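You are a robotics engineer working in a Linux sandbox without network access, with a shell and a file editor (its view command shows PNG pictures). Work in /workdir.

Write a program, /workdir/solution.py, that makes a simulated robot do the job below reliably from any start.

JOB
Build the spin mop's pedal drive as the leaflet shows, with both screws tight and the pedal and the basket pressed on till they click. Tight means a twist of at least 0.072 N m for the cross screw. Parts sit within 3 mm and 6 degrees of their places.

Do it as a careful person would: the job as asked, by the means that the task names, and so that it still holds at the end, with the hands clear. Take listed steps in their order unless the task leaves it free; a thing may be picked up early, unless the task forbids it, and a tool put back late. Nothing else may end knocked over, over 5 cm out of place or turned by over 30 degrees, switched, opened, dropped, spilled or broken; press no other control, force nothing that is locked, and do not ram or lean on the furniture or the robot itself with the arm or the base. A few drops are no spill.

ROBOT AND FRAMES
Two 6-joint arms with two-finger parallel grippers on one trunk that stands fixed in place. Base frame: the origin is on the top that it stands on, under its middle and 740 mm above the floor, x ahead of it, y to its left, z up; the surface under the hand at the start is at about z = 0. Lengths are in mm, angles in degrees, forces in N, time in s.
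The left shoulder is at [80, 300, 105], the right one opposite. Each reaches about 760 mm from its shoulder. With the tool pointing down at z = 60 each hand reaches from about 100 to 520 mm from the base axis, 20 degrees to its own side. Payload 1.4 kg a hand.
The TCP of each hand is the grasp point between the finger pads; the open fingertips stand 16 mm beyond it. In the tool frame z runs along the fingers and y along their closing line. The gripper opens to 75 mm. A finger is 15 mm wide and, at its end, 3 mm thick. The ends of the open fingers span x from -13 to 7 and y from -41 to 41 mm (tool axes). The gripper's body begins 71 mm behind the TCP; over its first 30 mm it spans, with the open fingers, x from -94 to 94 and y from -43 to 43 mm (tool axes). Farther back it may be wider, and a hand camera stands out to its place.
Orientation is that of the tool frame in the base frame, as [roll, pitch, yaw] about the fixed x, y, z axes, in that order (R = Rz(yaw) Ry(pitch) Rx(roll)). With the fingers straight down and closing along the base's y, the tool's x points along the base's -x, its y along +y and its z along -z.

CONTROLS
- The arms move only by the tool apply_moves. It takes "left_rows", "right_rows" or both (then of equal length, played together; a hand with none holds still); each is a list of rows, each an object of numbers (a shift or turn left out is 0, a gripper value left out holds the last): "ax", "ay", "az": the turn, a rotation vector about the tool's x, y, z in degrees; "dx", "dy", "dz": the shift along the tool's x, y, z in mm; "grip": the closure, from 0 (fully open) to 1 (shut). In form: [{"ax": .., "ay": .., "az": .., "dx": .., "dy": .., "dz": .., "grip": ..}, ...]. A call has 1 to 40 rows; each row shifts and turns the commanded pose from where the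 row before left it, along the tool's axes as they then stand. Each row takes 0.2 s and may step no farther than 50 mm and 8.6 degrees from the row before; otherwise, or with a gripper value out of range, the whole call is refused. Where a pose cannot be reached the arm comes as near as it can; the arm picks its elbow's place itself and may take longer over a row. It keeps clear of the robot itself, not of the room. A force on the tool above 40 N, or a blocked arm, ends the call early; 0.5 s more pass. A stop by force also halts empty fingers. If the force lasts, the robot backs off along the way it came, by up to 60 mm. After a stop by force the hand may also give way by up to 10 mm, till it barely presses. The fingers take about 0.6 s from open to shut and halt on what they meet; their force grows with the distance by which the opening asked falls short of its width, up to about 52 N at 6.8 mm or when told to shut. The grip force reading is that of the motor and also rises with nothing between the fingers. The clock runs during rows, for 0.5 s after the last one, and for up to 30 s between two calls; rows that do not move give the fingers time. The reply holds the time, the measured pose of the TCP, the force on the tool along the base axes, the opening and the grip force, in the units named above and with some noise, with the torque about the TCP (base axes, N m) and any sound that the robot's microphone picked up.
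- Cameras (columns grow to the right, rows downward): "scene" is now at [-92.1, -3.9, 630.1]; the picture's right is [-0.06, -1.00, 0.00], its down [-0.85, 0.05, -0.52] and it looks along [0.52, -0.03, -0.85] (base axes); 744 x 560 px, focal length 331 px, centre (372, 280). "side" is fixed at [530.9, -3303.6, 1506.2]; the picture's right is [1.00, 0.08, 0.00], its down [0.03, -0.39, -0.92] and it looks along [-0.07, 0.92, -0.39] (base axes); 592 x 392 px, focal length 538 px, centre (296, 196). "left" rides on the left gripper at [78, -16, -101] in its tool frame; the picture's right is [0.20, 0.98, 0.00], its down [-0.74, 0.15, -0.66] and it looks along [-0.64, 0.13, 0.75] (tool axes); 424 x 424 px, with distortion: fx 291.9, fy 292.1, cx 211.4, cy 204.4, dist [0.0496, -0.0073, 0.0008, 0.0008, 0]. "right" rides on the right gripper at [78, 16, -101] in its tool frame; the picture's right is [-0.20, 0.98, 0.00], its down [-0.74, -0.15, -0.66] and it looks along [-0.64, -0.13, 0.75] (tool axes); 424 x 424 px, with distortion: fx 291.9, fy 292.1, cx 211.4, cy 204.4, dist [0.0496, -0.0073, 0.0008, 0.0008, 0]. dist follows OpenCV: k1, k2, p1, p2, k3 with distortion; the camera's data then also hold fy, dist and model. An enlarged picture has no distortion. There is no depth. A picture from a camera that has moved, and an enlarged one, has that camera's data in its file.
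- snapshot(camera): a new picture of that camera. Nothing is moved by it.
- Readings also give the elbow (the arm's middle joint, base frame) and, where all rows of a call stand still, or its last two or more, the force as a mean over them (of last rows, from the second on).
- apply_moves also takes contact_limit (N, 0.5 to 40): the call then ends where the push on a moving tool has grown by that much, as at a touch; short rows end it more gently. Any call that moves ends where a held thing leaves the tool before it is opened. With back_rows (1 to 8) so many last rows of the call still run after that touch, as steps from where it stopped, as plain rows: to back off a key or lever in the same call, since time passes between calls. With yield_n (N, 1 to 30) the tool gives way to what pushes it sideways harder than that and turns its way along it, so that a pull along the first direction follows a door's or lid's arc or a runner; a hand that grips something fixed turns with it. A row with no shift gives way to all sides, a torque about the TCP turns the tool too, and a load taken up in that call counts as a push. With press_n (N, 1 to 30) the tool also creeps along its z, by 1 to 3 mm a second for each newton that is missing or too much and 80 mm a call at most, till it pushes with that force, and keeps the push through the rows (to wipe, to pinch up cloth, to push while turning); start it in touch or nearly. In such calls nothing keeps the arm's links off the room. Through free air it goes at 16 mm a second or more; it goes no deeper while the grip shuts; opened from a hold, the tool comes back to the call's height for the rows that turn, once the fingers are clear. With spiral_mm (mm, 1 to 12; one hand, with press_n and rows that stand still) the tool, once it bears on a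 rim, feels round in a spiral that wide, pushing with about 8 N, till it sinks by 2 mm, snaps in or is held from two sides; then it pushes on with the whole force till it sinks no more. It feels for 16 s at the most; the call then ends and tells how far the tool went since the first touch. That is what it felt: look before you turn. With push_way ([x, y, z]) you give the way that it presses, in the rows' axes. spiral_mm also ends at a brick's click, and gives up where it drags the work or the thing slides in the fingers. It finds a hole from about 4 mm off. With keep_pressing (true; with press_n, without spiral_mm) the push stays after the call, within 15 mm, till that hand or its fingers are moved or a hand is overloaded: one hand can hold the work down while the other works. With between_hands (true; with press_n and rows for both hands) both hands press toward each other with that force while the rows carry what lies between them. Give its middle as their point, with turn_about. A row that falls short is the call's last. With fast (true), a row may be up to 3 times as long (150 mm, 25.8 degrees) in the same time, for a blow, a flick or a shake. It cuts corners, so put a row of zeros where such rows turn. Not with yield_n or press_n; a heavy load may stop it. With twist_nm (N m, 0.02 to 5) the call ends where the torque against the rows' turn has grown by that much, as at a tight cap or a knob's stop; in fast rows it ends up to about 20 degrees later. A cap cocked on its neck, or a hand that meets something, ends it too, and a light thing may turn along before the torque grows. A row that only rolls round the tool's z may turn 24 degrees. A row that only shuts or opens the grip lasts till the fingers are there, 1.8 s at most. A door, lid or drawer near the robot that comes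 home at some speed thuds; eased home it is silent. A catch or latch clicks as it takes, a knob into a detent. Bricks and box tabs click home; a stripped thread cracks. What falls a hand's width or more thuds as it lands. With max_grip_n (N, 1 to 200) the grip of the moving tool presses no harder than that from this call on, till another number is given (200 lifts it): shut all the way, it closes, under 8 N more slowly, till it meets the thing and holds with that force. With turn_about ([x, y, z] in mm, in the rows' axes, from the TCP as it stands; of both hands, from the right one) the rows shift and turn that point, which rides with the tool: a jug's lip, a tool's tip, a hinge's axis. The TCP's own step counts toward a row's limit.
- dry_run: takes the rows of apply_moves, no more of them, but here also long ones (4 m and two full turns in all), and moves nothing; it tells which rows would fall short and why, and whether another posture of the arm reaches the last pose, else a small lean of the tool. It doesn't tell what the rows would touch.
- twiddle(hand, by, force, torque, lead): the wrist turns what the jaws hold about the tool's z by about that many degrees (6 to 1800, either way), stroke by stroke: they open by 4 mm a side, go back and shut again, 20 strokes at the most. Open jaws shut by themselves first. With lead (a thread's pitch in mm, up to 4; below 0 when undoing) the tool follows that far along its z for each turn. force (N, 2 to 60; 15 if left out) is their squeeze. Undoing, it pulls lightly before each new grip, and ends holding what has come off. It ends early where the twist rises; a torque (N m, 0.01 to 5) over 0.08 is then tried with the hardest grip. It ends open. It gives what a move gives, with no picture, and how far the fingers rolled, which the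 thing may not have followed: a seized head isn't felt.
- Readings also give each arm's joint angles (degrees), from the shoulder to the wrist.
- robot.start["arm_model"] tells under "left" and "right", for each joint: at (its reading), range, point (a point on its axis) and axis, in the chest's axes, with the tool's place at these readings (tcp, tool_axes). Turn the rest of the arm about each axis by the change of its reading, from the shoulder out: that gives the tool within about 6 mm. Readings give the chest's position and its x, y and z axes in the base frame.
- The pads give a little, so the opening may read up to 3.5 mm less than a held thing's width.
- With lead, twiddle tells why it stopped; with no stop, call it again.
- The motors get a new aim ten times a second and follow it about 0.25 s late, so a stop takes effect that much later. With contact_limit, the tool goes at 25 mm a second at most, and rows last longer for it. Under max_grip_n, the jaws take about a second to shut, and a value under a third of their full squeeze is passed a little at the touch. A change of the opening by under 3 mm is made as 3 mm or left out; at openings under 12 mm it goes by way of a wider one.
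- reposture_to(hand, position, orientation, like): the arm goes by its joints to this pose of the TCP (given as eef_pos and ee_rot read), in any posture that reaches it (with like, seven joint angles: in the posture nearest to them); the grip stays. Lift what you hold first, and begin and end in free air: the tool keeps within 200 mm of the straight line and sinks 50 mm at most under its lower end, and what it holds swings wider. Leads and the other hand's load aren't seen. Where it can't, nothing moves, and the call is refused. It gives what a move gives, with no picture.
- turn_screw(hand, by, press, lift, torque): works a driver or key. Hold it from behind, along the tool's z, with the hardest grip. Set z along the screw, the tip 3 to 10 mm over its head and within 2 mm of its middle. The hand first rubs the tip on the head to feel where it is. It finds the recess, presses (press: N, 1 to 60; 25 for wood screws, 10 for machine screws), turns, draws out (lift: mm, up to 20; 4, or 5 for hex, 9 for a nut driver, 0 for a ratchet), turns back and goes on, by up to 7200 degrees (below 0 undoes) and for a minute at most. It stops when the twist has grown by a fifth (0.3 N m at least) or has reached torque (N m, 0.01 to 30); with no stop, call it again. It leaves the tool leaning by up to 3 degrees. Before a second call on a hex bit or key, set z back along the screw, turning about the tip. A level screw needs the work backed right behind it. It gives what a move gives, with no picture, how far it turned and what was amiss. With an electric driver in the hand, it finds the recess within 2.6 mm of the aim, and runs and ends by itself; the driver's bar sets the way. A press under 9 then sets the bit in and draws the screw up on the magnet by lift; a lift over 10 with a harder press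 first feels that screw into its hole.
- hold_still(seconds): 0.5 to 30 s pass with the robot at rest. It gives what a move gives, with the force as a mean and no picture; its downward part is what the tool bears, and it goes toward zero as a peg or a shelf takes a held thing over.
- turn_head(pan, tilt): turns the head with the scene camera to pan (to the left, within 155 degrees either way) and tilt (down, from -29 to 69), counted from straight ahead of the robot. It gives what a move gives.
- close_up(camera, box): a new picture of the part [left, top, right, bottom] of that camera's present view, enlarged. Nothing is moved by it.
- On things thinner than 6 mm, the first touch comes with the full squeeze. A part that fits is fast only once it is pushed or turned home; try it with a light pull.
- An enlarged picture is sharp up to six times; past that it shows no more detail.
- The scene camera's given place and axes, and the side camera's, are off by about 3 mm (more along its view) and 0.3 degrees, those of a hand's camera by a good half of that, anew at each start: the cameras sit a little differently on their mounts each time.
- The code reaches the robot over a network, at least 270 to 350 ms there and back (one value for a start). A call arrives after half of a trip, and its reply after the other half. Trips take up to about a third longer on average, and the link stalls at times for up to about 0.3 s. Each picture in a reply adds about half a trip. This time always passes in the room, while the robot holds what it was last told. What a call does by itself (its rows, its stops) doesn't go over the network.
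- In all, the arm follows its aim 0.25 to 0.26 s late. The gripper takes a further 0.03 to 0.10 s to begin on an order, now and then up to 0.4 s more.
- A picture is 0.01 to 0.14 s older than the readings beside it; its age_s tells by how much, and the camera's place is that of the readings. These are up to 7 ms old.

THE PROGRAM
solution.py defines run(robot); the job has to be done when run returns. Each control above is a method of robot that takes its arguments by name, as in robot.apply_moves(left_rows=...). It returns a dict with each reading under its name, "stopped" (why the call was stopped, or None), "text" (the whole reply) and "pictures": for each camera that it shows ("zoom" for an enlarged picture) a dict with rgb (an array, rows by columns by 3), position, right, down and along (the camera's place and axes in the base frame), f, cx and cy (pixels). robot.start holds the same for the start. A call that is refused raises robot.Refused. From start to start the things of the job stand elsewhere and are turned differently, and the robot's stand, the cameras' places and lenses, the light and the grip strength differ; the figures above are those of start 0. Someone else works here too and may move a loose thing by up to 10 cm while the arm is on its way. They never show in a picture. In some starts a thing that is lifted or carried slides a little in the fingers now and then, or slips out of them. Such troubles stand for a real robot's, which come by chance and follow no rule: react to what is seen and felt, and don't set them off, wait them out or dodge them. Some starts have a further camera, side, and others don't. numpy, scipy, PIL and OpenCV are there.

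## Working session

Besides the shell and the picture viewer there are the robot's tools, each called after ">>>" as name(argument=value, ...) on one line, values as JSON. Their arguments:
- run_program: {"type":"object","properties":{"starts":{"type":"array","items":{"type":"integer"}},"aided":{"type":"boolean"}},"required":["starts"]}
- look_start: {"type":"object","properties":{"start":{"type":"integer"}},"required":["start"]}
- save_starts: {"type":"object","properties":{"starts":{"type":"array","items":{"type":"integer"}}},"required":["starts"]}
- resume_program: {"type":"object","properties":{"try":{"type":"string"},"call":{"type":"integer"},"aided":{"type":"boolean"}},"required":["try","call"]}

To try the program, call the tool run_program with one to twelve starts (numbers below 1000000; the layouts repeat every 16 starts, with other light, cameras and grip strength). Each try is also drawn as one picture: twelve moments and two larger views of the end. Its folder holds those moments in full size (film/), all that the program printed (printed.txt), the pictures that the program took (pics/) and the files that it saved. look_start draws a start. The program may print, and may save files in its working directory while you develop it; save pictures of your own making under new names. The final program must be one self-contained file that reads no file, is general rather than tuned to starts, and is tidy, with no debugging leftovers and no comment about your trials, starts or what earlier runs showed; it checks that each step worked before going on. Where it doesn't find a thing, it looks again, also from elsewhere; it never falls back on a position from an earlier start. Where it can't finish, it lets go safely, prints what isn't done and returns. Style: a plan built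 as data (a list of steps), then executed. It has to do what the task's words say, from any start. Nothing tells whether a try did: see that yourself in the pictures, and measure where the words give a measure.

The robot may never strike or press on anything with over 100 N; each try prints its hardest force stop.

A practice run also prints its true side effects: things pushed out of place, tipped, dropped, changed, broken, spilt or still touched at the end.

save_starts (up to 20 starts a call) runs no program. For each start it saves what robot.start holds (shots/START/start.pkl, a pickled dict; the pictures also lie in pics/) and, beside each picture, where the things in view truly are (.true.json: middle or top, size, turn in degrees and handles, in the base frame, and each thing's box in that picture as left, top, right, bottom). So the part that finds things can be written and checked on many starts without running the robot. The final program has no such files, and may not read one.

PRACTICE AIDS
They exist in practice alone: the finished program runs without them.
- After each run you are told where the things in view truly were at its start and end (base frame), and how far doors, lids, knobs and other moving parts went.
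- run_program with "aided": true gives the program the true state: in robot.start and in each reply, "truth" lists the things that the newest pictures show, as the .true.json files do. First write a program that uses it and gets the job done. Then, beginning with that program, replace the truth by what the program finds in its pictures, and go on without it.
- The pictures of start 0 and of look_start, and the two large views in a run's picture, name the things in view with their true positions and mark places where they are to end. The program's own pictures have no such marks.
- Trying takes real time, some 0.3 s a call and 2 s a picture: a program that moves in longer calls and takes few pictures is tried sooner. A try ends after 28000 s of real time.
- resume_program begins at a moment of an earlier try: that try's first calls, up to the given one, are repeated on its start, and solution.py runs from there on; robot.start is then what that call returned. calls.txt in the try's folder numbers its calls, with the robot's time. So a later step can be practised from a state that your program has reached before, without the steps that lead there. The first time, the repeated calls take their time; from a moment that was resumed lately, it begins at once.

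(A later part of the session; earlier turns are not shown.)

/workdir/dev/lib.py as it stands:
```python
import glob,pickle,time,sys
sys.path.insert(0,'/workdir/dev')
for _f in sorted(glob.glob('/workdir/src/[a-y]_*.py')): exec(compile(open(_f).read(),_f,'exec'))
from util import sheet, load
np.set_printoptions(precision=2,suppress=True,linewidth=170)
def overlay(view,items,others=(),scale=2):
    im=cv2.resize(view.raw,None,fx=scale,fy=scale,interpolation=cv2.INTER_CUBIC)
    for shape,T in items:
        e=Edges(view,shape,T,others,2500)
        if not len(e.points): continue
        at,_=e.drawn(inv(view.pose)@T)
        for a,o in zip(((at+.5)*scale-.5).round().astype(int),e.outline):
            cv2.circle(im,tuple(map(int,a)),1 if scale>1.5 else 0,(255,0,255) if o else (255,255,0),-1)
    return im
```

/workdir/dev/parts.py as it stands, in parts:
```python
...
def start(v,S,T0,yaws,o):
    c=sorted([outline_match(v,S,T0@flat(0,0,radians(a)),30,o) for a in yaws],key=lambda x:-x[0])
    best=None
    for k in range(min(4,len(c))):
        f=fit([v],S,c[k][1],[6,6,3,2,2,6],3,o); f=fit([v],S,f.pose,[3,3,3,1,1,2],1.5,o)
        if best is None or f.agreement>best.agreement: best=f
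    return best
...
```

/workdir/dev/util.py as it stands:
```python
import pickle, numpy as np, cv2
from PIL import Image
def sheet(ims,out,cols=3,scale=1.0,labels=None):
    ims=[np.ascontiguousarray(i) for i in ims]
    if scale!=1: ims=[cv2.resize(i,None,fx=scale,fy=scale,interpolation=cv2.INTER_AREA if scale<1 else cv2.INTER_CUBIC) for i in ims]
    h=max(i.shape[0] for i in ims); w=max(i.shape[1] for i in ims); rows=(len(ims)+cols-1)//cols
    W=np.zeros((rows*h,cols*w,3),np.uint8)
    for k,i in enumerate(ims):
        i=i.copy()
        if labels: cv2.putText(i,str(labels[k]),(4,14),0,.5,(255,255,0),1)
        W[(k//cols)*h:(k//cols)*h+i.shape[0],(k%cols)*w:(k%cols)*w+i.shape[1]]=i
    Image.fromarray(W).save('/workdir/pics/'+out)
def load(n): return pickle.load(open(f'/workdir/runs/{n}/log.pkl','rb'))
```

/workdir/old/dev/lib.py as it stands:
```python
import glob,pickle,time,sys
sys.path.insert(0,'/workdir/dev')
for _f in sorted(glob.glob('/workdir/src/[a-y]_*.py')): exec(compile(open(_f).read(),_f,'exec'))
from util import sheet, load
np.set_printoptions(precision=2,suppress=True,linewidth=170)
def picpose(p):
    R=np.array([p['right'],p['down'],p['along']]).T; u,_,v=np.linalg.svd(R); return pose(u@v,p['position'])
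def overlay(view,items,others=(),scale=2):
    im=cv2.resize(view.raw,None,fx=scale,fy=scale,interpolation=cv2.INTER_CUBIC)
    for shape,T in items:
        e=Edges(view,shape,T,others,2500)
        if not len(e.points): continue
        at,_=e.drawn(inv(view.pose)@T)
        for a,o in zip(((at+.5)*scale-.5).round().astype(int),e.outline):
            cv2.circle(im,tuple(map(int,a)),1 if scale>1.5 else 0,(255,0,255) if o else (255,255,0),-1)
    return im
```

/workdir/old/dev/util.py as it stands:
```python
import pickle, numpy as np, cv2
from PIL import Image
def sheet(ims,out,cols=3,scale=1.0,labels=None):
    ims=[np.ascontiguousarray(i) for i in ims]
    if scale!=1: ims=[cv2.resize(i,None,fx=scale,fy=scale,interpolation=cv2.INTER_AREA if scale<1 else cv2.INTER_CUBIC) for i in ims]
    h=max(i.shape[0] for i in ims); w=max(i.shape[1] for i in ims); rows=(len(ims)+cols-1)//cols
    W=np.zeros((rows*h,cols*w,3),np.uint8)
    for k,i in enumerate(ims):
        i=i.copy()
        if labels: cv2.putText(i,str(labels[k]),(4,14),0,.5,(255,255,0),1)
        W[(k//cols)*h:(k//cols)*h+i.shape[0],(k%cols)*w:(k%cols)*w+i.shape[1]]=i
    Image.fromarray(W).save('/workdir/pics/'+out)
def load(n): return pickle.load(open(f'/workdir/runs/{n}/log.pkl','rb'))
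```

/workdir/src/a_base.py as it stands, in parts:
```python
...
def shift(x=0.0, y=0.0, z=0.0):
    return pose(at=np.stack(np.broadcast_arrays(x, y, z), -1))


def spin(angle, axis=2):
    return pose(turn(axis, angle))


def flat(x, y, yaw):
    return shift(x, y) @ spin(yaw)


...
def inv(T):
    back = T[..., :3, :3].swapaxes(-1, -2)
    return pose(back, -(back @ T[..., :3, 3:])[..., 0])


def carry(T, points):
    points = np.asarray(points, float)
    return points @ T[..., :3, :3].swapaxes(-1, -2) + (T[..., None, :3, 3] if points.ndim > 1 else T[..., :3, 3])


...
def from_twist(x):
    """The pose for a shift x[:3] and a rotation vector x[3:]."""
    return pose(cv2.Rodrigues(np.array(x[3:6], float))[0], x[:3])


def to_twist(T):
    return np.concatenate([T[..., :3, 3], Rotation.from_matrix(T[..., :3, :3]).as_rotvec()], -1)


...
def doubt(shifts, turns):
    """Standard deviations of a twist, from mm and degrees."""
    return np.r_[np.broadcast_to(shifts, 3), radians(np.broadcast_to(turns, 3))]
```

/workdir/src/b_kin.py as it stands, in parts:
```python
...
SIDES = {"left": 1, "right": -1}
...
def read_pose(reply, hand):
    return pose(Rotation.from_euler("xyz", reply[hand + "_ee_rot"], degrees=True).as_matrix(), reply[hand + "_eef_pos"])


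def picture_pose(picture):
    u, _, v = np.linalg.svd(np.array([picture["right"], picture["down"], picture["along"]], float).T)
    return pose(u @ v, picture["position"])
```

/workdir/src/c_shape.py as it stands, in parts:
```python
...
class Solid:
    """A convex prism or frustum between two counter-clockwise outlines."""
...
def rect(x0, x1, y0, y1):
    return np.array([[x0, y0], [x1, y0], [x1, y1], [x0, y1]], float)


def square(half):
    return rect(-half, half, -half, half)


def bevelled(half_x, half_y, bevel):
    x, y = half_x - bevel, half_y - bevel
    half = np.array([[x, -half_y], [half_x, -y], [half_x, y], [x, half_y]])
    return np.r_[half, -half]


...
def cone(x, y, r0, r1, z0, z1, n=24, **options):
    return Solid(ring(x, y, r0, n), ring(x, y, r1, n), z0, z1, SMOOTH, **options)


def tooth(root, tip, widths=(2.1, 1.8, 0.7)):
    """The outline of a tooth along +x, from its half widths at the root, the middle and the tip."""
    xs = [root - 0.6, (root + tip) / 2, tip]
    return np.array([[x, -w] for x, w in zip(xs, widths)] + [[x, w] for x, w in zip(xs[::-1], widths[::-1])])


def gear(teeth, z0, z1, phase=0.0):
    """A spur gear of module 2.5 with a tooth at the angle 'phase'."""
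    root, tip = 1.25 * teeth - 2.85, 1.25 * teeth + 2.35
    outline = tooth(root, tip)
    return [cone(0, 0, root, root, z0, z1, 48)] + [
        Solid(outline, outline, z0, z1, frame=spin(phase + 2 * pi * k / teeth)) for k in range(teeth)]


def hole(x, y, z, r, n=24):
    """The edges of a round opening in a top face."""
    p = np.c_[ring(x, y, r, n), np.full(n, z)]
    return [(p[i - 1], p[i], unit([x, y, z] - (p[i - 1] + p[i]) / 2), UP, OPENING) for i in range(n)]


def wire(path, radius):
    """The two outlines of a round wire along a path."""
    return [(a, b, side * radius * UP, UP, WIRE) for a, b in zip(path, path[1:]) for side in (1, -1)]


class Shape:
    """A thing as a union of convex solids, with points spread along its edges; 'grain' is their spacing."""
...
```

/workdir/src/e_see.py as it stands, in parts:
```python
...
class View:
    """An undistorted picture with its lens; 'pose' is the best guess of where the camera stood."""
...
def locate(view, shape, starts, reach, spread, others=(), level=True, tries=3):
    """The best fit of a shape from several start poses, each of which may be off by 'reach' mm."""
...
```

```bash
cd /workdir/dev && grep -n -A14 "^def housing" parts.py | cut -c1-260; grep -n -A9 "^def cover\|^def bar\|^def spindle\|^def yellow\|^def white" parts.py parts2.py | cut -c1-250 | head -70; python - <<'EOF'
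import pickle
for f in ['parts.pkl','parts2.pkl','parts3.pkl']:
    for k,v in pickle.load(open(f,'rb')).items():
        if isinstance(k,str): print(k,{a:round(float(b),2) for a,b in v.items()})
EOF
```

```text
parts.py:5:def yellow(P):
parts.py-6-    s=G(P,'a',22,0,P['z1'])+G(P,'b',10,P['z1'],P['z2'],P['ph']/12)+[cone(0,0,P['hr'],P['hr'],P['z2'],P['z3'],32)]
parts.py-7-    return Sh(s,'yellow',1.0,hole(0,0,P['z3'],P['hole']))
parts.py-8-yellow.P=dict(ar=24.6,at=30,aw0=1.7,aw1=1.5,aw2=.6,br=9,bt=14.4,bw0=1.7,bw1=1.5,bw2=.5,z1=9,z2=19,z3=29,hr=7.5,hole=4.2,ph=0)
parts.py:9:def white(P):
parts.py-10-    s=G(P,'a',28,P['z1'],P['z2'])+[cone(0,0,P['hr'],P['hr'],P['z2'],P['z3'],32)]
parts.py-11-    return Sh(s,'white',1.0,hole(0,0,P['z3'],P['hole']))
parts.py-12-white.P=dict(ar=31.8,at=37.2,aw0=1.7,aw1=1.5,aw2=.6,z1=11,z2=19,z3=29,hr=7.5,hole=4.2)
parts.py:13:def spindle(P):
parts.py-14-    a,b=P['sq'],P['sq2']; F=flat(0,0,P['ph']/5)
parts.py-15-    s=G(P,'a',12,0,P['z1'])+[cone(0,0,P['r'],P['r'],P['z1'],P['z2']-P['c'],32),cone(0,0,P['r'],P['r2'],P['z2']-P['c'],P['z2'],32),box(-a,a,-a,a,P['z2'],P['z3'],frame=F),Solid(rect(-a,a,-a,a),rect(-b,b,-b,b),P['z3'],P['z4'],frame=F)]
parts.py-16-    return Sh(s,'red',1.0)
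parts.py-17-spindle.P=dict(ar=11.4,at=16.8,aw0=1.7,aw1=1.5,aw2=.6,z1=9,r=6,r2=5,c=1,z2=50,sq=4,sq2=3,z3=62,z4=64,ph=0)
parts.py:18:def bar(P):
parts.py-19-    s=[box(P['x0'],P['x1'],P['y0'],P['y1'],0,P['h']),box(P['x1'],P['x2'],P['y0'],P['ys'],0,P['h2'])]
parts.py-20-    o=tooth(P['x1'],P['tip'],[P['w0'],P['w1'],P['w2']])
parts.py-21-    s+=[Solid(o,o,0,P['h3'],frame=shift(0,P['t0']+k*P['dt']/5)) for k in range(6)]
parts.py-22-    a,b=P['sq'],P['sq2']; F=shift(P['px'],P['py'])
parts.py-23-    s+=[box(-a,a,-a,a,P['h'],P['z3'],frame=F),Solid(rect(-a,a,-a,a),rect(-b,b,-b,b),P['z3'],P['z4'],frame=F)]
parts.py-24-    return Sh(s,'black',1.2)
parts.py-25-bar.P=dict(x0=-8.5,x1=3,x2=8.5,y0=-57,y1=57,ys=0,h=9,h2=7,h3=9,tip=8.5,w0=2,w1=1.4,w2=.6,t0=10,dt=37.7,sq=4,sq2=3,px=-2.7,py=-40,z3=17,z4=19)
parts.py-26-def pedal(P):
parts.py-27-    L,W,c=P['L'],P['W'],P['c']
yellow gear {'ar': 25.06, 'at': 30.0, 'aw0': 2.08, 'aw1': 1.69, 'aw2': 0.66, 'br': 9.63, 'bt': 14.56, 'bw0': 2.4, 'bw1': 1.63, 'bw2': 0.72, 'z1': 9.88, 'z2': 19.54, 'z3': 27.32, 'hr': 7.85, 'hole': 4.2, 'ph': -0.45}
white gear {'ar': 32.22, 'at': 37.2, 'aw0': 2.13, 'aw1': 1.73, 'aw2': 0.71, 'z1': 17.04, 'z2': 17.0, 'z3': 27.14, 'hr': 6.19, 'hole': 5.35}
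red spindle {'ar': 11.81, 'at': 16.8, 'aw0': 2.04, 'aw1': 1.79, 'aw2': 0.65, 'z1': 9.66, 'r': 6.18, 'r2': 5.14, 'c': -0.76, 'z2': 46.44, 'sq': 4.1, 'sq2': 2.74, 'z3': 60.86, 'z4': 62.3, 'ph': 1.31}
toothed bar {'x0': -8.5, 'x1': 2.61, 'x2': 8.31, 'y0': -57.0, 'y1': 57.0, 'ys': -0.48, 'h': 9.47, 'h2': 9.51, 'h3': 8.82, 'tip': 8.13, 'w0': 1.88, 'w1': 1.9, 'w2': 0.51, 't0': 10.29, 'dt': 39.23, 'sq': 3.97, 'sq2': 3.71, 'px': -0.3, 'py': -42.2, 'z3': 16.16, 'z4': 17.91}
pedal {'L': 25.0, 'W': 14.91, 'c': 2.97, 'z0': 0.37, 'z1': -11.07, 'z2': 12.44, 'e': -2.38, 'rl': 23.25, 'dy': 6.56, 'rw': 1.23, 'z3': 16.0}
yellow gear {'ar': 24.68, 'at': 29.9, 'aw0': 2.17, 'aw1': 1.81, 'aw2': 0.71, 'br': 9.7, 'bt': 14.82, 'bw0': 2.11, 'bw1': 1.82, 'bw2': 0.73, 'z1': 9.99, 'z2': 21.09, 'z3': 28.99, 'hr': 8.11, 'hole': 3.28, 'ph': 0.01}
white gear {'ar': 32.18, 'at': 37.4, 'aw0': 2.19, 'aw1': 1.79, 'aw2': 0.68, 'z1': 11.9, 'z2': 20.0, 'z3': 29.18, 'hr': 8.09, 'hole': 4.24}
red spindle {'ar': 12.1, 'at': 17.22, 'aw0': 2.09, 'aw1': 1.83, 'aw2': 0.66, 'z1': 9.91, 'r': 6.39, 'r2': 4.63, 'c': 1.0, 'z2': 46.97, 'sq': 4.19, 'sq2': 2.8, 'z3': 62.47, 'z4': 63.94, 'ph': 1.31}
toothed bar {'x0': -8.5, 'x1': 2.41, 'x2': 8.23, 'y0': -57.0, 'y1': 57.0, 'ys': -0.57, 'h': 9.53, 'h2': 9.83, 'h3': 8.91, 'tip': 8.09, 'w0': 1.87, 'w1': 1.97, 'w2': 0.54, 't0': 10.25, 'dt': 39.23, 'sq': 3.93, 'sq2': 3.58, 'px': -0.25, 'py': -41.95, 'z3': 16.21, 'z4': 18.23}
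pedal {'L': 25.0, 'W': 15.79, 'c': 1.5, 'z0': 4.46, 'z1': 10.85, 'z2': 16.43, 'e': 2.0, 'rl': 20.64, 'dy': 6.06, 'rw': 1.25, 'z3': 16.0}
pedal {'L': 25.0, 'W': 15.89, 'c': 1.5, 'z0': 9.18, 'z2': 13.72, 'e': 1.4, 'rl': 21.01, 'dy': 6.04, 'rw': 1.27, 'z3': 16.0}
spin basket {'r0': 46.34, 'r1': 61.92, 'h': 62.0, 't': -0.09, 'fl': 3.0, 'a': 7.8, 'hz': 22.44}
return spring {'W': 16.0, 'L': 22.0, 'h': 5.13, 'a': 6.42, 'b': 9.78, 'l': 20.22, 'h2': 8.5}
cross screw {'rt': 1.44, 'r': 2.44, 'c': 0.8, 'z0': 0.0, 'z1': 14.11, 'R': 4.36, 'z2': 17.08, 'R2': 3.42, 'z3': 18.06}
```

```bash
cd /workdir/dev && grep -n -A16 "^def housing\|^def cover" *.py | cut -c1-250 | head -50; cat s5.py | head -20 | cut -c1-200; python - <<'EOF'
from lib import *
L=load('007_start3'); print([(i,l['tag'],l['cam'],l['pic']['rgb'].shape[0],round(l['pic']['f'])) for i,l in enumerate(L) if i and 'pic' in l][:200:3])
EOF
```

```text
geo.py:2:def housing(P):
geo.py-3-    L,W,h,t,fl=P['L'],P['W'],P['h'],P['t'],P['fl']
geo.py-4-    s=[box(-L,L,-W,W,0,fl),box(-L,L,W-t,W,fl,h),box(L-t,L,-W,W-t,fl,h),box(-L,-L+t,-W,W-t,fl,h),
geo.py-5-       box(-L+t,P['c0'],-W,-W+t,fl,h),box(P['c3'],L-t,-W,-W+t,fl,h),
geo.py-6-       box(P['c0'],P['c3'],P['end'],-W,0,fl),box(P['c0'],P['c1'],P['end'],W-t,fl,P['hr']),box(P['c2'],P['c3'],P['end'],P['r2'],fl,P['hr']),
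geo.py-7-       box(P['c1'],P['c2'],P['end'],P['end1'],fl,P['he']),box(P['r0'],P['r1'],P['r1y'],W-t,fl,P['hr'])]
geo.py-8-    holes=[]
geo.py-9-    for y in (P['py1'],P['py2']):
geo.py-10-        s.append(cone(P['px'],y,P['pr'],P['pr'],fl,P['ph'])); holes+=hole(P['px'],y,P['ph'],P['phr'])
geo.py-11-    for k in '123':
geo.py-12-        s.append(cone(P['x'+k],P['y'],P['r'],P['r'],fl,P['z'+k]-P['ch'])); s.append(cone(P['x'+k],P['y'],P['r'],P['rt'],P['z'+k]-P['ch'],P['z'+k]))
geo.py-13-    return Shape(s,'teal',1.5,holes)
geo.py-14-housing.P=dict(L=86,W=47,h=10,t=2.5,fl=4,c0=-61.8,c1=-59.3,c2=-40.5,c3=-38,end=-105,end1=-102.5,he=10,hr=10,r2=-22,r0=-45.3,r1=-42.8,r1y=17,px=-74,py1=33.5,py2=-33.5,pr=5.5,ph=36,phr=2.5,x1=-31.2,x2=16.8,x3=60,y=0,r=3,rt=1.5,ch=2,z1=32,z2=3
geo.py:15:def cover(P):
geo.py-16-    s=[box(-P['L'],P['L'],-P['W'],P['W'],0,P['h']),box(P['h0'],P['h1'],P['hy']-P['hw'],P['hy']+P['hw'],P['h'],P['hh']),cone(P['bx'],P['by'],P['br'],P['br'],P['h'],P['bh'],40)]
geo.py-17-    holes=hole(P['bx'],P['by'],P['bh'],P['bi'],32)+hole(P['px'],P['py1'],P['h'],P['pr'])+hole(P['px'],P['py2'],P['h'],P['pr'])
geo.py-18-    return Shape(s,'teal',1.5,holes)
geo.py-19-cover.P=dict(L=86,W=47,h=28,h0=-18,h1=18,hy=0,hw=6,hh=38,bx=60,by=0,br=14,bh=38,bi=7,px=-74,py1=33.5,py2=-33.5,pr=2.8)
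geo.py-20-def tpose(t,off=(0,0)):
geo.py-21-    T=flat(t['centre'][0],t['centre'][1],radians(t['yaw'])); return T@shift(*off)
geo.py-22-def views(run,tag,cam=None):
geo.py-23-    L=load(run); out=[]
geo.py-24-    for i,l in enumerate(L):
geo.py-25-        if l['tag'] in(tag,tag+' zoom') and (cam is None or l['cam']==cam):
geo.py-26-            if l['cam']=='scene': w=View(L[0]['pic'],np.eye(4)).white
geo.py-27-            elif 'zoom' in l['tag']: w=View(L[i-1]['pic'],np.eye(4)).white
geo.py-28-            else: w=None
geo.py-29-            v=View(l['pic'],picpose(l['pic']),w); v.l=l; v.i=i; v.run=run; out.append(v)
geo.py-30-    return out,L[0]['truth']
geo.py-31-def fingers(v):
from s2 import *
import kin0
ims=[];lab=[]
L=load('007_start9')
for l in L:
    if l['tag']=='gripper':
        v=View(l['pic'],picpose(l['pic'])); im=np.clip(v.raw.astype(float)*1.6,0,255).astype(np.uint8)
        M,y=cal['007_start9','right']; T=kin0.read_pose(l['read'],'right')
        from kc import chain
        q=kin0.ik('right',T); B=shift(60,-300,0); B=B@from_twist(np.r_[y[18:21],radians(y[21:23]),0])@inv(B); T=B@chain('right',q+radians(y[:6]))[0]
        for b,c in [((-13,7,-41,41,16,16),(255,0,0)),((-94,94,-43,43,-101,-71),(255,255,0))]:
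            for e in box(*b[:5],b[5]+.01).edges:
                p=v.project(carry(T,e[:2])).astype(int); cv2.line(im,tuple(map(int,p[0])),tuple(map(int,p[1])),c,1)
        ims.append(im)
for l in L:
    if l['tag'] in('fingers',): ims.append(np.clip(l['pic']['rgb'].astype(float)*1.6,0,255).astype(np.uint8))
sheet(ims,'a.png',3,.9)
[(1, 'gear housing', 'scene', 560, 1862), (4, 'yellow gear', 'scene', 560, 2055), (7, 'gear cover', 'scene', 560, 2054), (10, 'pedal', 'scene', 560, 2055), (13, 'spring rest', 'scene', 560, 2054), (16, 'gear housing', 'right', 424, 299), (19, 'gear housing', 'right', 424, 299), (22, 'gear housing', 'right', 424, 299), (25, 'gear housing', 'right', 424, 299), (28, 'gear housing', 'right', 424, 299), (31, 'gear housing', 'right', 424, 299), (34, 'gear housing', 'right', 424, 299), (37, 'gear cover', 'left', 424, 299), (40, 'gear cover', 'left', 424, 299), (43, 'gear cover', 'left', 424, 299), (46, 'gear cover', 'left', 424, 299), (49, 'gear cover', 'left', 424, 299), (52, 'gear housing', 'left', 424, 299), (55, 'gear housing', 'left', 424, 299), (58, 'toothed bar', 'left', 424, 299), (61, 'toothed bar zoom', 'left', 424, 537), (64, 'return spring', 'left', 424, 299), (67, 'return spring zoom', 'left', 424, 1253), (70, 'yellow gear', 'right', 424, 299), (73, 'yellow gear zoom', 'right', 424, 694), (76, 'red spindle', 'right', 424, 299), (79, 'red spindle zoom', 'right', 424, 739), (82, 'white gear', 'left', 424, 299), (85, 'white gear zoom', 'left', 424, 573), (88, 'spin basket', 'right', 424, 299), (91, 'spin basket zoom', 'right', 424, 370), (94, 'pedal', 'right', 424, 299), (97, 'pedal zoom', 'right', 424, 856), (100, 'cross screw', 'right', 424, 299), (103, 'cross screw zoom', 'right', 424, 1484), (106, 'gripper', 'scene', 560, 1158), (109, 'fingers',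 'right', 424, 299), (112, 'fingers zoom', 'right', 424, 887)]
```

```bash
cd /workdir/dev && python - <<'EOF'
from lib import *
ims=[]
for run in ['007_start0','007_start3','007_start9']:
    L=load(run)
    ims+=[l['pic']['rgb'] for l in L if l['tag']=='return spring zoom'][:3]
    ims+=[l['pic']['rgb'] for l in L if l['tag']=='fingers zoom'][:1]
    print([(l['tag'],l['read']['right_width'],l.get('box')) for l in L if 'fingers' in l['tag']])
sheet([(255*(i/255.)**.7).astype(np.uint8) for i in ims],'a.png',4,.9)
EOF
```

```text
[('fingers', 38.1, array([  0.,   0., 424., 424.])), ('fingers zoom', 38.1, array([150., 100., 290., 240.])), ('fingers', 15.0, array([  0.,   0., 424., 424.])), ('fingers zoom', 15.0, array([150., 100., 290., 240.])), ('fingers', 0.0, array([  0.,   0., 424., 424.])), ('fingers zoom', 0.0, array([150., 100., 290., 240.]))]
[('fingers', 38.1, array([  0.,   0., 424., 424.])), ('fingers zoom', 38.1, array([150., 100., 290., 240.])), ('fingers', 15.0, array([  0.,   0., 424., 424.])), ('fingers zoom', 15.0, array([150., 100., 290., 240.])), ('fingers', 0.0, array([  0.,   0., 424., 424.])), ('fingers zoom', 0.0, array([150., 100., 290., 240.]))]
[('fingers', 38.0, array([  0.,   0., 424., 424.])), ('fingers zoom', 38.0, array([150., 100., 290., 240.])), ('fingers', 14.9, array([  0.,   0., 424., 424.])), ('fingers zoom', 14.9, array([150., 100., 290., 240.])), ('fingers', 0.0, array([  0.,   0., 424., 424.])), ('fingers zoom', 0.0, array([150., 100., 290., 240.]))]
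```

View /workdir/pics/a.png

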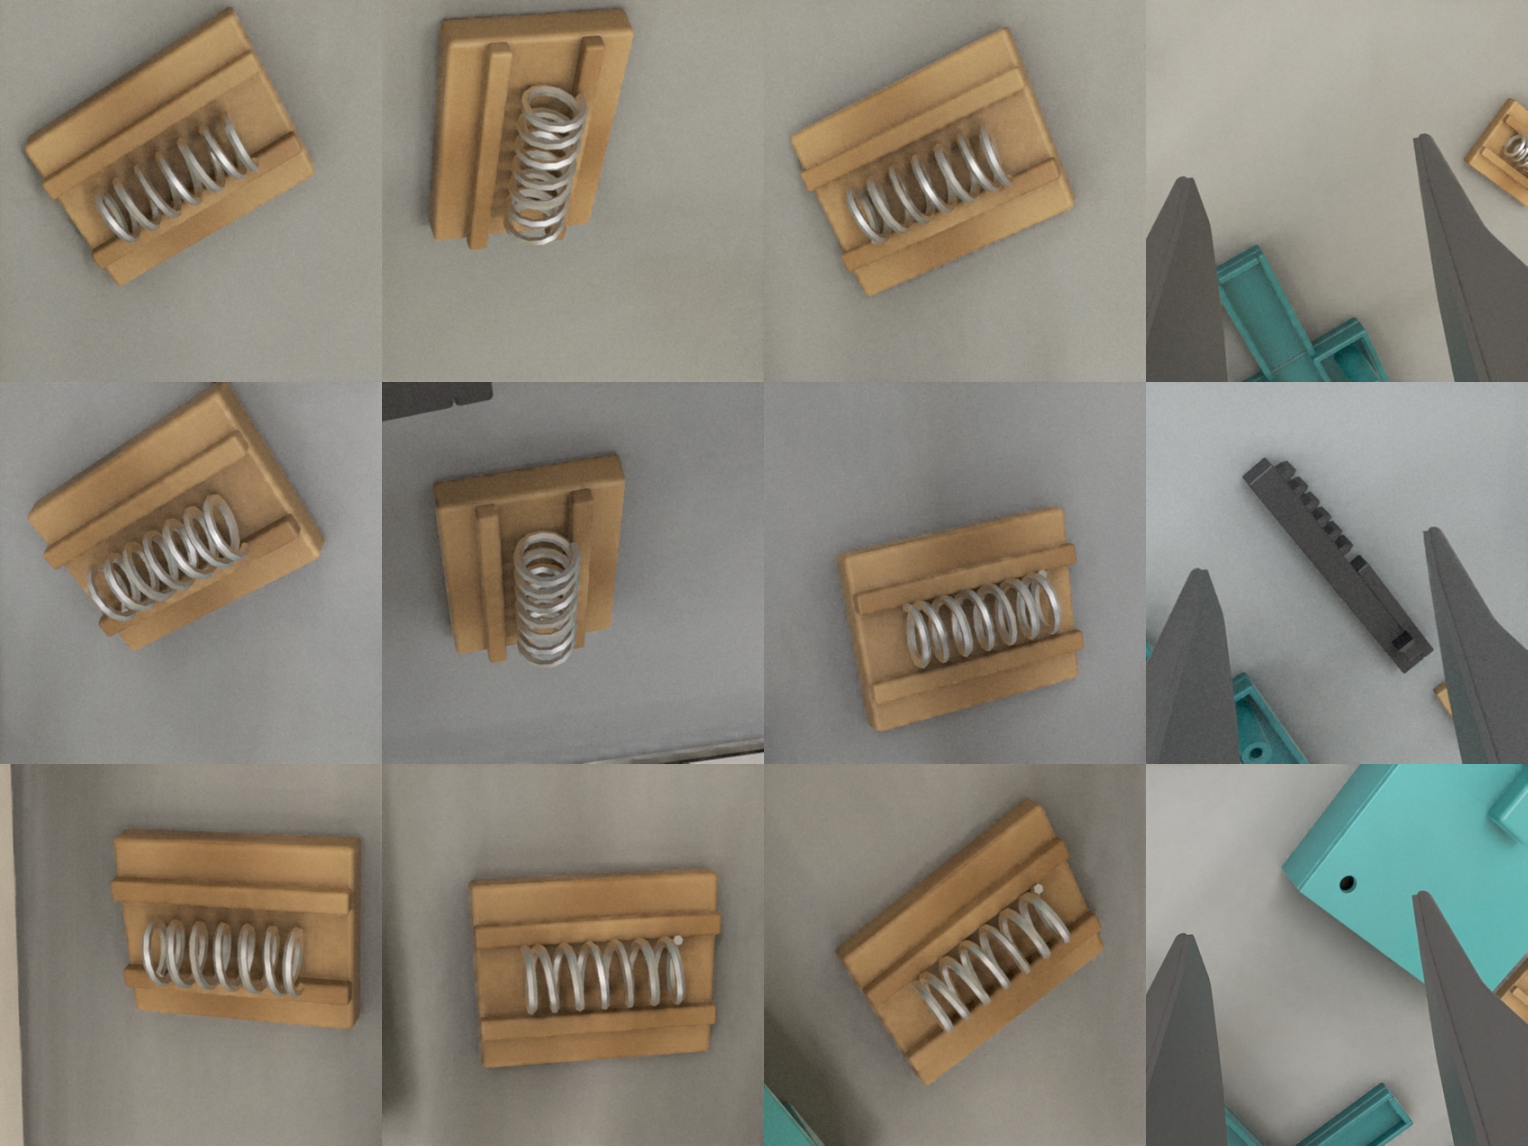

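```bash
cd /workdir && cat > src/d_parts.py <<'EOF'
# ---------------------------------------------------------------- the things of the job
# Each has its origin in the middle of its underside. The housing's tongue points along its -y.

FLOOR, WALL_TOP, CHANNEL_X, AXLE_Y = 4.0, 12.0, -49.85, 2.05
PINS = {"white gear": -31.13, "yellow gear": 16.86, "spindle": 59.9}
POSTS = [(-74.25, 34.1), (-74.25, -34.1)]
COVER_TOP, PEG, SQUARE_PHASE = 25.1, (-0.25, -42.0), radians(15)
SCREW_SHANK, SCREW_LENGTH = 14.0, 18.0


def housing_shape():
    solids = [box(-86, 86, -47, 47, 0, FLOOR), box(-61.85, -37.9, -105.2, -47, 0, FLOOR)]
    solids += [box(*outline, FLOOR, WALL_TOP) for outline in (
        (-86, 86, 44.6, 47), (83.55, 86, -47, 44.6), (-86, -83.55, -47, 44.6), (-83.55, -61.85, -47, -44.6),
        (-37.9, 83.55, -47, -44.6))]
    solids += [box(*outline, FLOOR, 9) for outline in (
        (-61.85, -59.35, -105.2, 44.6), (-40.35, -37.9, -105.2, -20.4), (-59.35, -40.35, -105.2, -102.7),
        (-45.65, -43.05, 20.4, 44.6))]
    solids += [cone(x, y, 6, 6, FLOOR, 35.1) for x, y in POSTS]
    for x, top in zip(PINS.values(), (31.5, 31.5, 26.5)):
        solids += [cone(x, AXLE_Y, 2.72, 2.72, FLOOR, top - 1.5), cone(x, AXLE_Y, 2.72, 1.5, top - 1.5, top)]
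    return Shape(solids, "teal", 1.5, [edge for x, y in POSTS for edge in hole(x, y, 35.1, 2.5)])


def cover_shape():
    boss = PINS["spindle"], AXLE_Y
    solids = [box(-86, 86, -47, 47, 0, COVER_TOP), box(-25.65, 13.35, -5.5, 9.5, COVER_TOP, 35.2),
              cone(*boss, 14, 14, COVER_TOP, 37, 40)]
    return Shape(solids, "teal", 1.5, hole(*boss, 37, 7.1, 32) + [edge for x, y in POSTS for edge in hole(x, y, COVER_TOP, 2.87)])


def bar_shape():
    outline, peg = tooth(2.41, 8.1, (1.9, 1.95, 0.55)), shift(*PEG)
    solids = [box(-8.5, 2.41, -57, 57, 0, 9.55), box(2.41, 8.23, -57, -0.57, 0, 9.55),
              box(-3.95, 3.95, -3.95, 3.95, 9.55, 16.5, frame=peg), Solid(square(3.95), square(3.2), 16.5, 18.3, frame=peg)]
    return Shape(solids + [Solid(outline, outline, 0, 8.9, frame=shift(y=10.25 + 7.85 * k)) for k in range(6)], "black", 1.2)


def spring_shape(radius=5.3, thickness=0.7, turns=7.0, half=13.8, end_turns=0.7, end_pitch=1.6, sense=1):
    t = np.linspace(-turns / 2, turns / 2, int(turns * 16) + 1)
    bend = [-turns / 2, end_turns - turns / 2, turns / 2 - end_turns, turns / 2]
    along = np.interp(t, bend, np.array([-half, end_turns * end_pitch - half, half - end_turns * end_pitch, half]))
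    return Shape([], None, 0.7, wire(np.c_[radius * sin(2 * pi * t * sense), along, 6 + radius * cos(2 * pi * t)], thickness))


def rest_shape():
    return Shape([box(-16, 16, -22, 22, 0, 5.5), box(6.45, 9.75, -20.2, 20.2, 5.5, 8.7), box(-9.75, -6.45, -20.2, 20.2, 5.5, 8.7)],
                 "wood", 1.0)


def yellow_shape():
    return Shape(gear(22, 0, 10) + gear(10, 10, 21.1) + [cone(0, 0, 8.1, 8.1, 21.1, 29, 32)], "yellow", 1.0, hole(0, 0, 29, 4.25))


def white_shape():
    return Shape(gear(28, 11.9, 20) + [cone(0, 0, 8.1, 8.1, 20, 29.1, 32)], "white", 1.0, hole(0, 0, 29.1, 4.25))


def spindle_shape():
    top = spin(SQUARE_PHASE)
    return Shape(gear(12, 0, 9.9) + [
        cone(0, 0, 6.39, 6.39, 9.9, 46, 32), cone(0, 0, 6.39, 4.6, 46, 47, 32), box(-4.19, 4.19, -4.19, 4.19, 47, 62.5, frame=top),
        Solid(square(4.19), square(2.8), 62.5, 63.9, frame=top)], "red", 1.0)


def pedal_shape():
    inner, outer = bevelled(23.6, 14.5, 0.9), bevelled(25, 15.9, 1.5)
    ribs = [box(-21, 21, y - 1.27, y + 1.27, 13.8, 16) for y in 6.04 * (np.arange(4) - 1.5)]
    return Shape([Solid(inner, outer, 9.2, 10.6), Solid(outer, outer, 10.6, 12.4), Solid(outer, inner, 12.4, 13.8)] + ribs, "blue", 1.0)


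def basket_shape():
    slope = np.tan(pi / 40)
    low, high = (np.array([[r - 2.4, (2.4 - r) * slope], [r, -r * slope], [r, r * slope], [r - 2.4, (r - 2.4) * slope]]) for r in (46.4, 61.9))
    wall = [Solid(low, high, 0, 62, edged=False, frame=spin(k * pi / 20)) for k in range(40)]
    rim = cone(0, 0, 46.4, 61.9, 0, 62, 60).edges + hole(0, 0, 62, 59.5, 60)
    return Shape(wall + [cone(0, 0, 46.4, 46.4, 0, 3, 40, edged=False), box(-7.7, 7.7, -7.7, 7.7, 3, 22.4)], "white", 2.0, rim)


def screw_shape():
    return Shape([cone(0, 0, 1.45, 2.45, 0, 0.8, 16), cone(0, 0, 2.45, 2.45, 0.8, SCREW_SHANK, 16),
                  cone(0, 0, 4.36, 4.36, SCREW_SHANK, 17.05, 20), cone(0, 0, 4.36, 3.4, 17.05, SCREW_LENGTH, 20)], None, 0.5)
EOF
cat > src/f_body.py <<'EOF'
# ---------------------------------------------------------------- the robot's body

TIP = 16.0
FINGER = np.array([[TIP, -3.0, 3.0], [-13.0, -35.0, 7.7], [-60.0, -80.0, 28.0]])  # tool z, far edge's x, thickness
NEAR_EDGE = 7.0


def fingers(width, length=2):
    """The fingers in the tool's frame, down from their tips by so many sections."""
    solids = []
    for side, k in product((1, -1), range(length)):
        outer, inner = (rect(far, NEAR_EDGE, *sorted([side * width / 2, side * (width / 2 + thick)])) for _, far, thick in FINGER[k:k + 2])
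        solids.append(Solid(inner, outer, FINGER[k + 1, 0], FINGER[k, 0]))
    return Shape(solids, "black", 0.6)
EOF
cat > dev/t1.py <<'EOF'
from lib import *
cal=pickle.load(open('cal.pkl','rb'))
ims=[]
for run in ['007_start0','007_start3','007_start9']:
    L=load(run)
    for i,l in enumerate(L):
        if l['tag']=='fingers zoom' and l['read']['right_width']>5:
            T=read_pose(l['read'],'right'); M,y=cal[run,'right']
            C=M@from_twist(np.r_[y[12:15],radians(y[15:18])])
            v=View(l['pic'],C,View(L[i-1]['pic'],C).white); S=fingers(l['read']['right_width'])
            f=locate(v,S,[np.eye(4)],6,doubt(3,.1),level=False)
            print(run,round(f.outline,2),round(f.edges,2),to_twist(f.pose)[:3],y[12:15]); v.raw=(255*(v.raw/255.)**.6).astype(np.uint8); ims.append(overlay(v,[(S,f.pose)],scale=1.2))
sheet(ims,'a.png',3)
EOF
cd dev && python t1.py
```

```text
007_start0 0.78 0.56 [ 0.12 -0.92  0.32] [ 0.11 -0.01 -0.02]
007_start0 0.66 0.56 [ 0.36 -0.91  0.14] [ 0.11 -0.01 -0.02]
007_start3 0.8 0.52 [-3.06  0.67  1.62] [0.09 0.03 0.01]
007_start3 0.67 0.6 [-2.95  0.62  1.73] [0.09 0.03 0.01]
007_start9 0.79 0.54 [ 1.04 -0.77  1.44] [0.12 0.01 0.  ]
007_start9 0.64 0.56 [ 1.42 -0.74  0.99] [0.12 0.01 0.  ]
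```

View /workdir/pics/a.png

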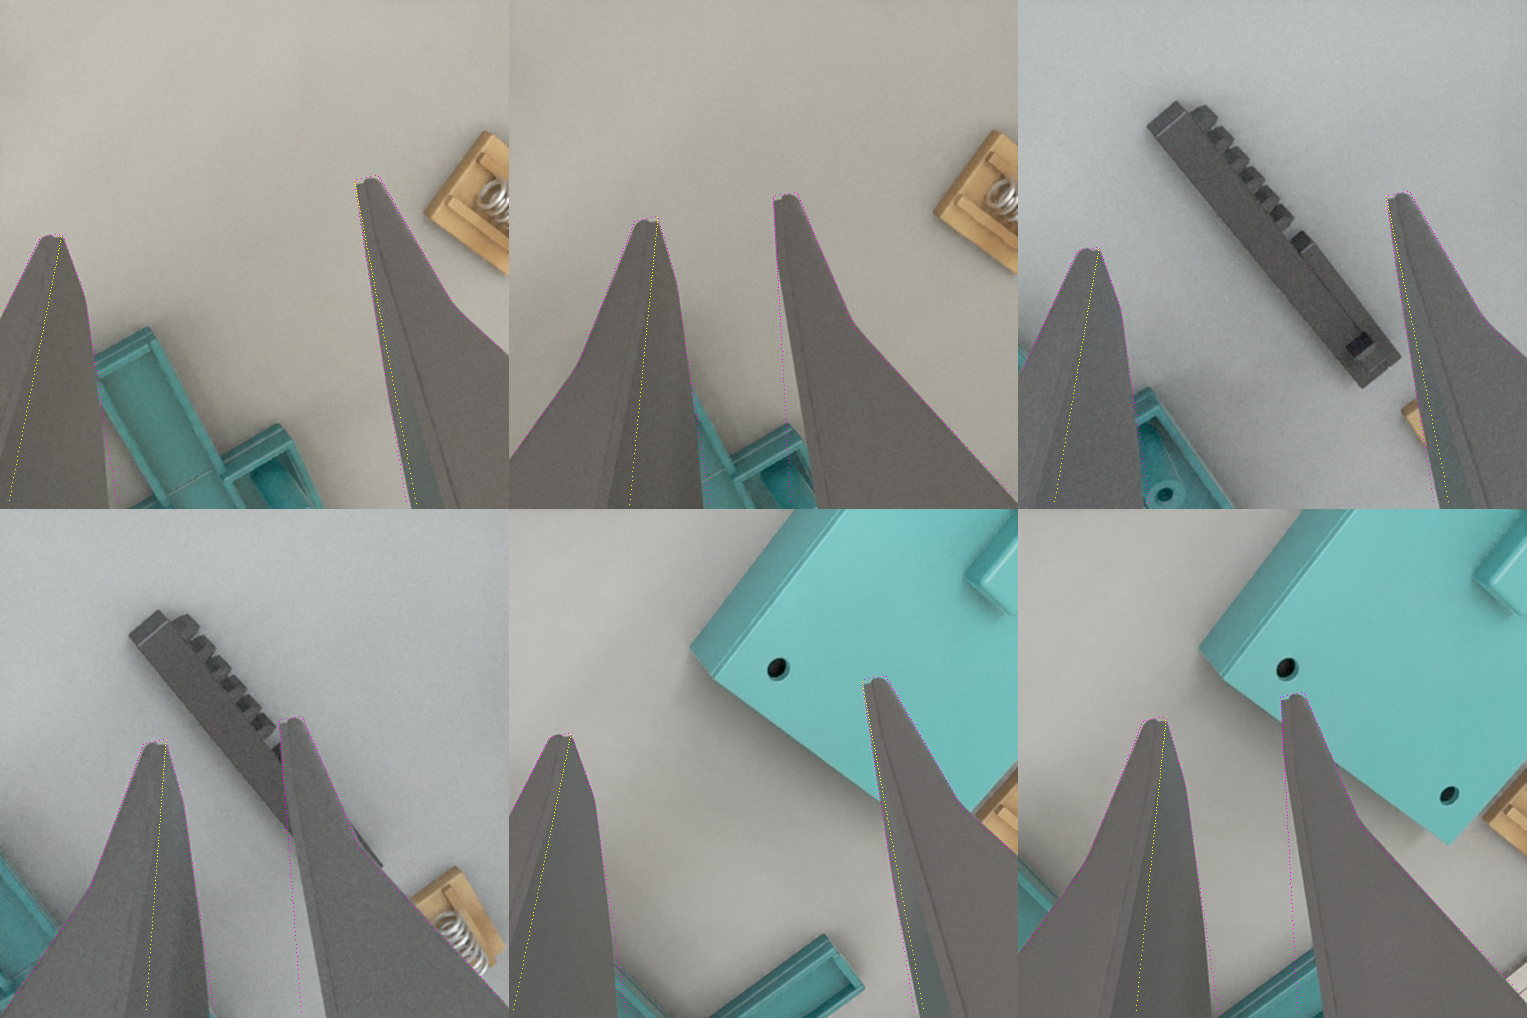

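```bash
cd /workdir/dev && cat > t2.py <<'EOF'
from lib import *
S0=[pickle.load(open(f'../shots/{n}/start.pkl','rb')) for n in range(16)]+[load(f'009_start{n}')['start'] for n in range(16,24)]
R={1:[],2:[]}; ims=[]
for s in S0:
    for h in SIDES:
        p=dict(s['pictures'][h]); K=np.array([[p['f'],0,p['cx']-.5],[0,p['fy'],p['cy']-.5],[0,0,1]]); K2=np.array([[p['f']*2,0,2*p['cx']-.5],[0,2*p['f'],2*p['cy']-.5],[0,0,1]])
        m=cv2.initUndistortRectifyMap(K,np.array(p['dist']),None,K2,(848,848),cv2.CV_32FC1)
        p.update(rgb=cv2.remap(p['rgb'],*m,cv2.INTER_CUBIC),f=2*p['f'],cx=2*p['cx'],cy=2*p['cy'])
        M=inv(read_pose(s,h))@picture_pose(p); v=View(p,M)
        for n in R:
            S=fingers(s[h+'_width'],n); f=locate(v,S,[np.eye(4)],6,doubt(3,.1),level=False); R[n].append(np.r_[carry(f.pose,[0,0,10])-[0,0,10],f.outline])
        if len(ims)<2: ims.append(overlay(v,[(S,f.pose)],scale=.9)); print(M[:3,3])
for n in R: r=np.array(R[n]); print(n,r.mean(0),r.std(0),r[:,3].min(),r[::2].mean(0),r[1::2].mean(0))
print((np.array(R[1])-R[2]).std(0))
sheet(ims,'a.png',2)
EOF
python t2.py; cat > t3.py <<'EOF'
from lib import *
from scipy.optimize import minimize
cal=pickle.load(open('cal.pkl','rb')); items=[]; rest=rest_shape()
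for run in ['007_start0','007_start3','007_start9']:
    L=load(run); tr={t['name']:t for t in L[0]['truth']}['spring rest']; T0=flat(*tr['centre'][:2],radians(tr['yaw']))
    for i,l in enumerate(L):
        if l['tag']=='return spring zoom':
            v=View(l['pic'],cal[run,i],View(L[i-1]['pic'],np.eye(4)).white); f=locate(v,rest,[T0],6,doubt([3,3,1],[.3,.3,3])); items.append([v,f.pose]); print(run,round(f.outline,2),round(f.edges,2))
def starts(T): return [T@shift(z=11.7)@spin(a,1)@shift(z=-6) for a in np.arange(12)*pi/6]
for sense in (1,-1):
    S=spring_shape(sense=sense); F=[locate(v,S,starts(T),4,doubt(1,[2,2,2])*[1,1,.6,8,8,1],[(rest,T)]) for v,T in items]
    print(sense,np.array([f.merit for f in F]))
    if sense==1 or np.mean([f.merit for f in F])>best: best=np.mean([f.merit for f in F]); keep=sense,F
sense,F=keep; x=np.array([5.3,.7,7,13.8,.7,1.6]); step=np.array([.15,.07,.1,.25,.15,.4])
def score(x):
    S=spring_shape(*x,sense); G=[fit(v,S,f.pose,doubt(.7,[8,8,1]),1,[(rest,T)]) for (v,T),f in zip(items,F)]; return np.mean([g.merit for g in G]),G
b,F=score(x)
for it in range(5):
    for j in range(6):
        for s in (1,-1):
            y=x.copy(); y[j]+=s*step[j]*(1 if it<3 else .5); m,G=score(y)
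            if m>b: b,x,F=m,y,G; break
    print(b,x)
S=spring_shape(*x,sense)
for (v,T),f in zip(items,F): r=inv(T)@f.pose; print(round(f.merit,2),carry(r,[0,0,6]),r[:3,1],r[:3,2])
sheet([overlay(v,[(S,f.pose)],[(rest,T)],1.2) for (v,T),f in zip(items,F)][:9],'b.png',3)
EOF
time python t3.py
```

```text
[  77.26  -15.2  -101.85]
[ 77.71  15.76 -99.95]
1 [-0.73  0.44 -1.06  0.44] [1.32 1.24 1.61 0.04] 0.25949367088607594 [-0.92  1.07 -1.6   0.44] [-0.55 -0.19 -0.53  0.43]
2 [-0.38  0.5  -1.33  0.36] [1.1  1.17 1.2  0.04] 0.2631578947368421 [-0.6   1.18 -1.77  0.36] [-0.15 -0.18 -0.89  0.35]
[0.4  0.47 0.95 0.04]Traceback (most recent call last):
  File "/workdir/dev/t3.py", line 5, in <module>
    L=load(run); tr={t['name']:t for t in L[0]['truth']}['spring rest']; T0=flat(*tr['centre'][:2],radians(tr['yaw']))
                     ~^^^^^^^^
TypeError: string indices must be integers, not 'str'

real	0m0.482s
user	0m0.605s
sys	0m0.069s
```

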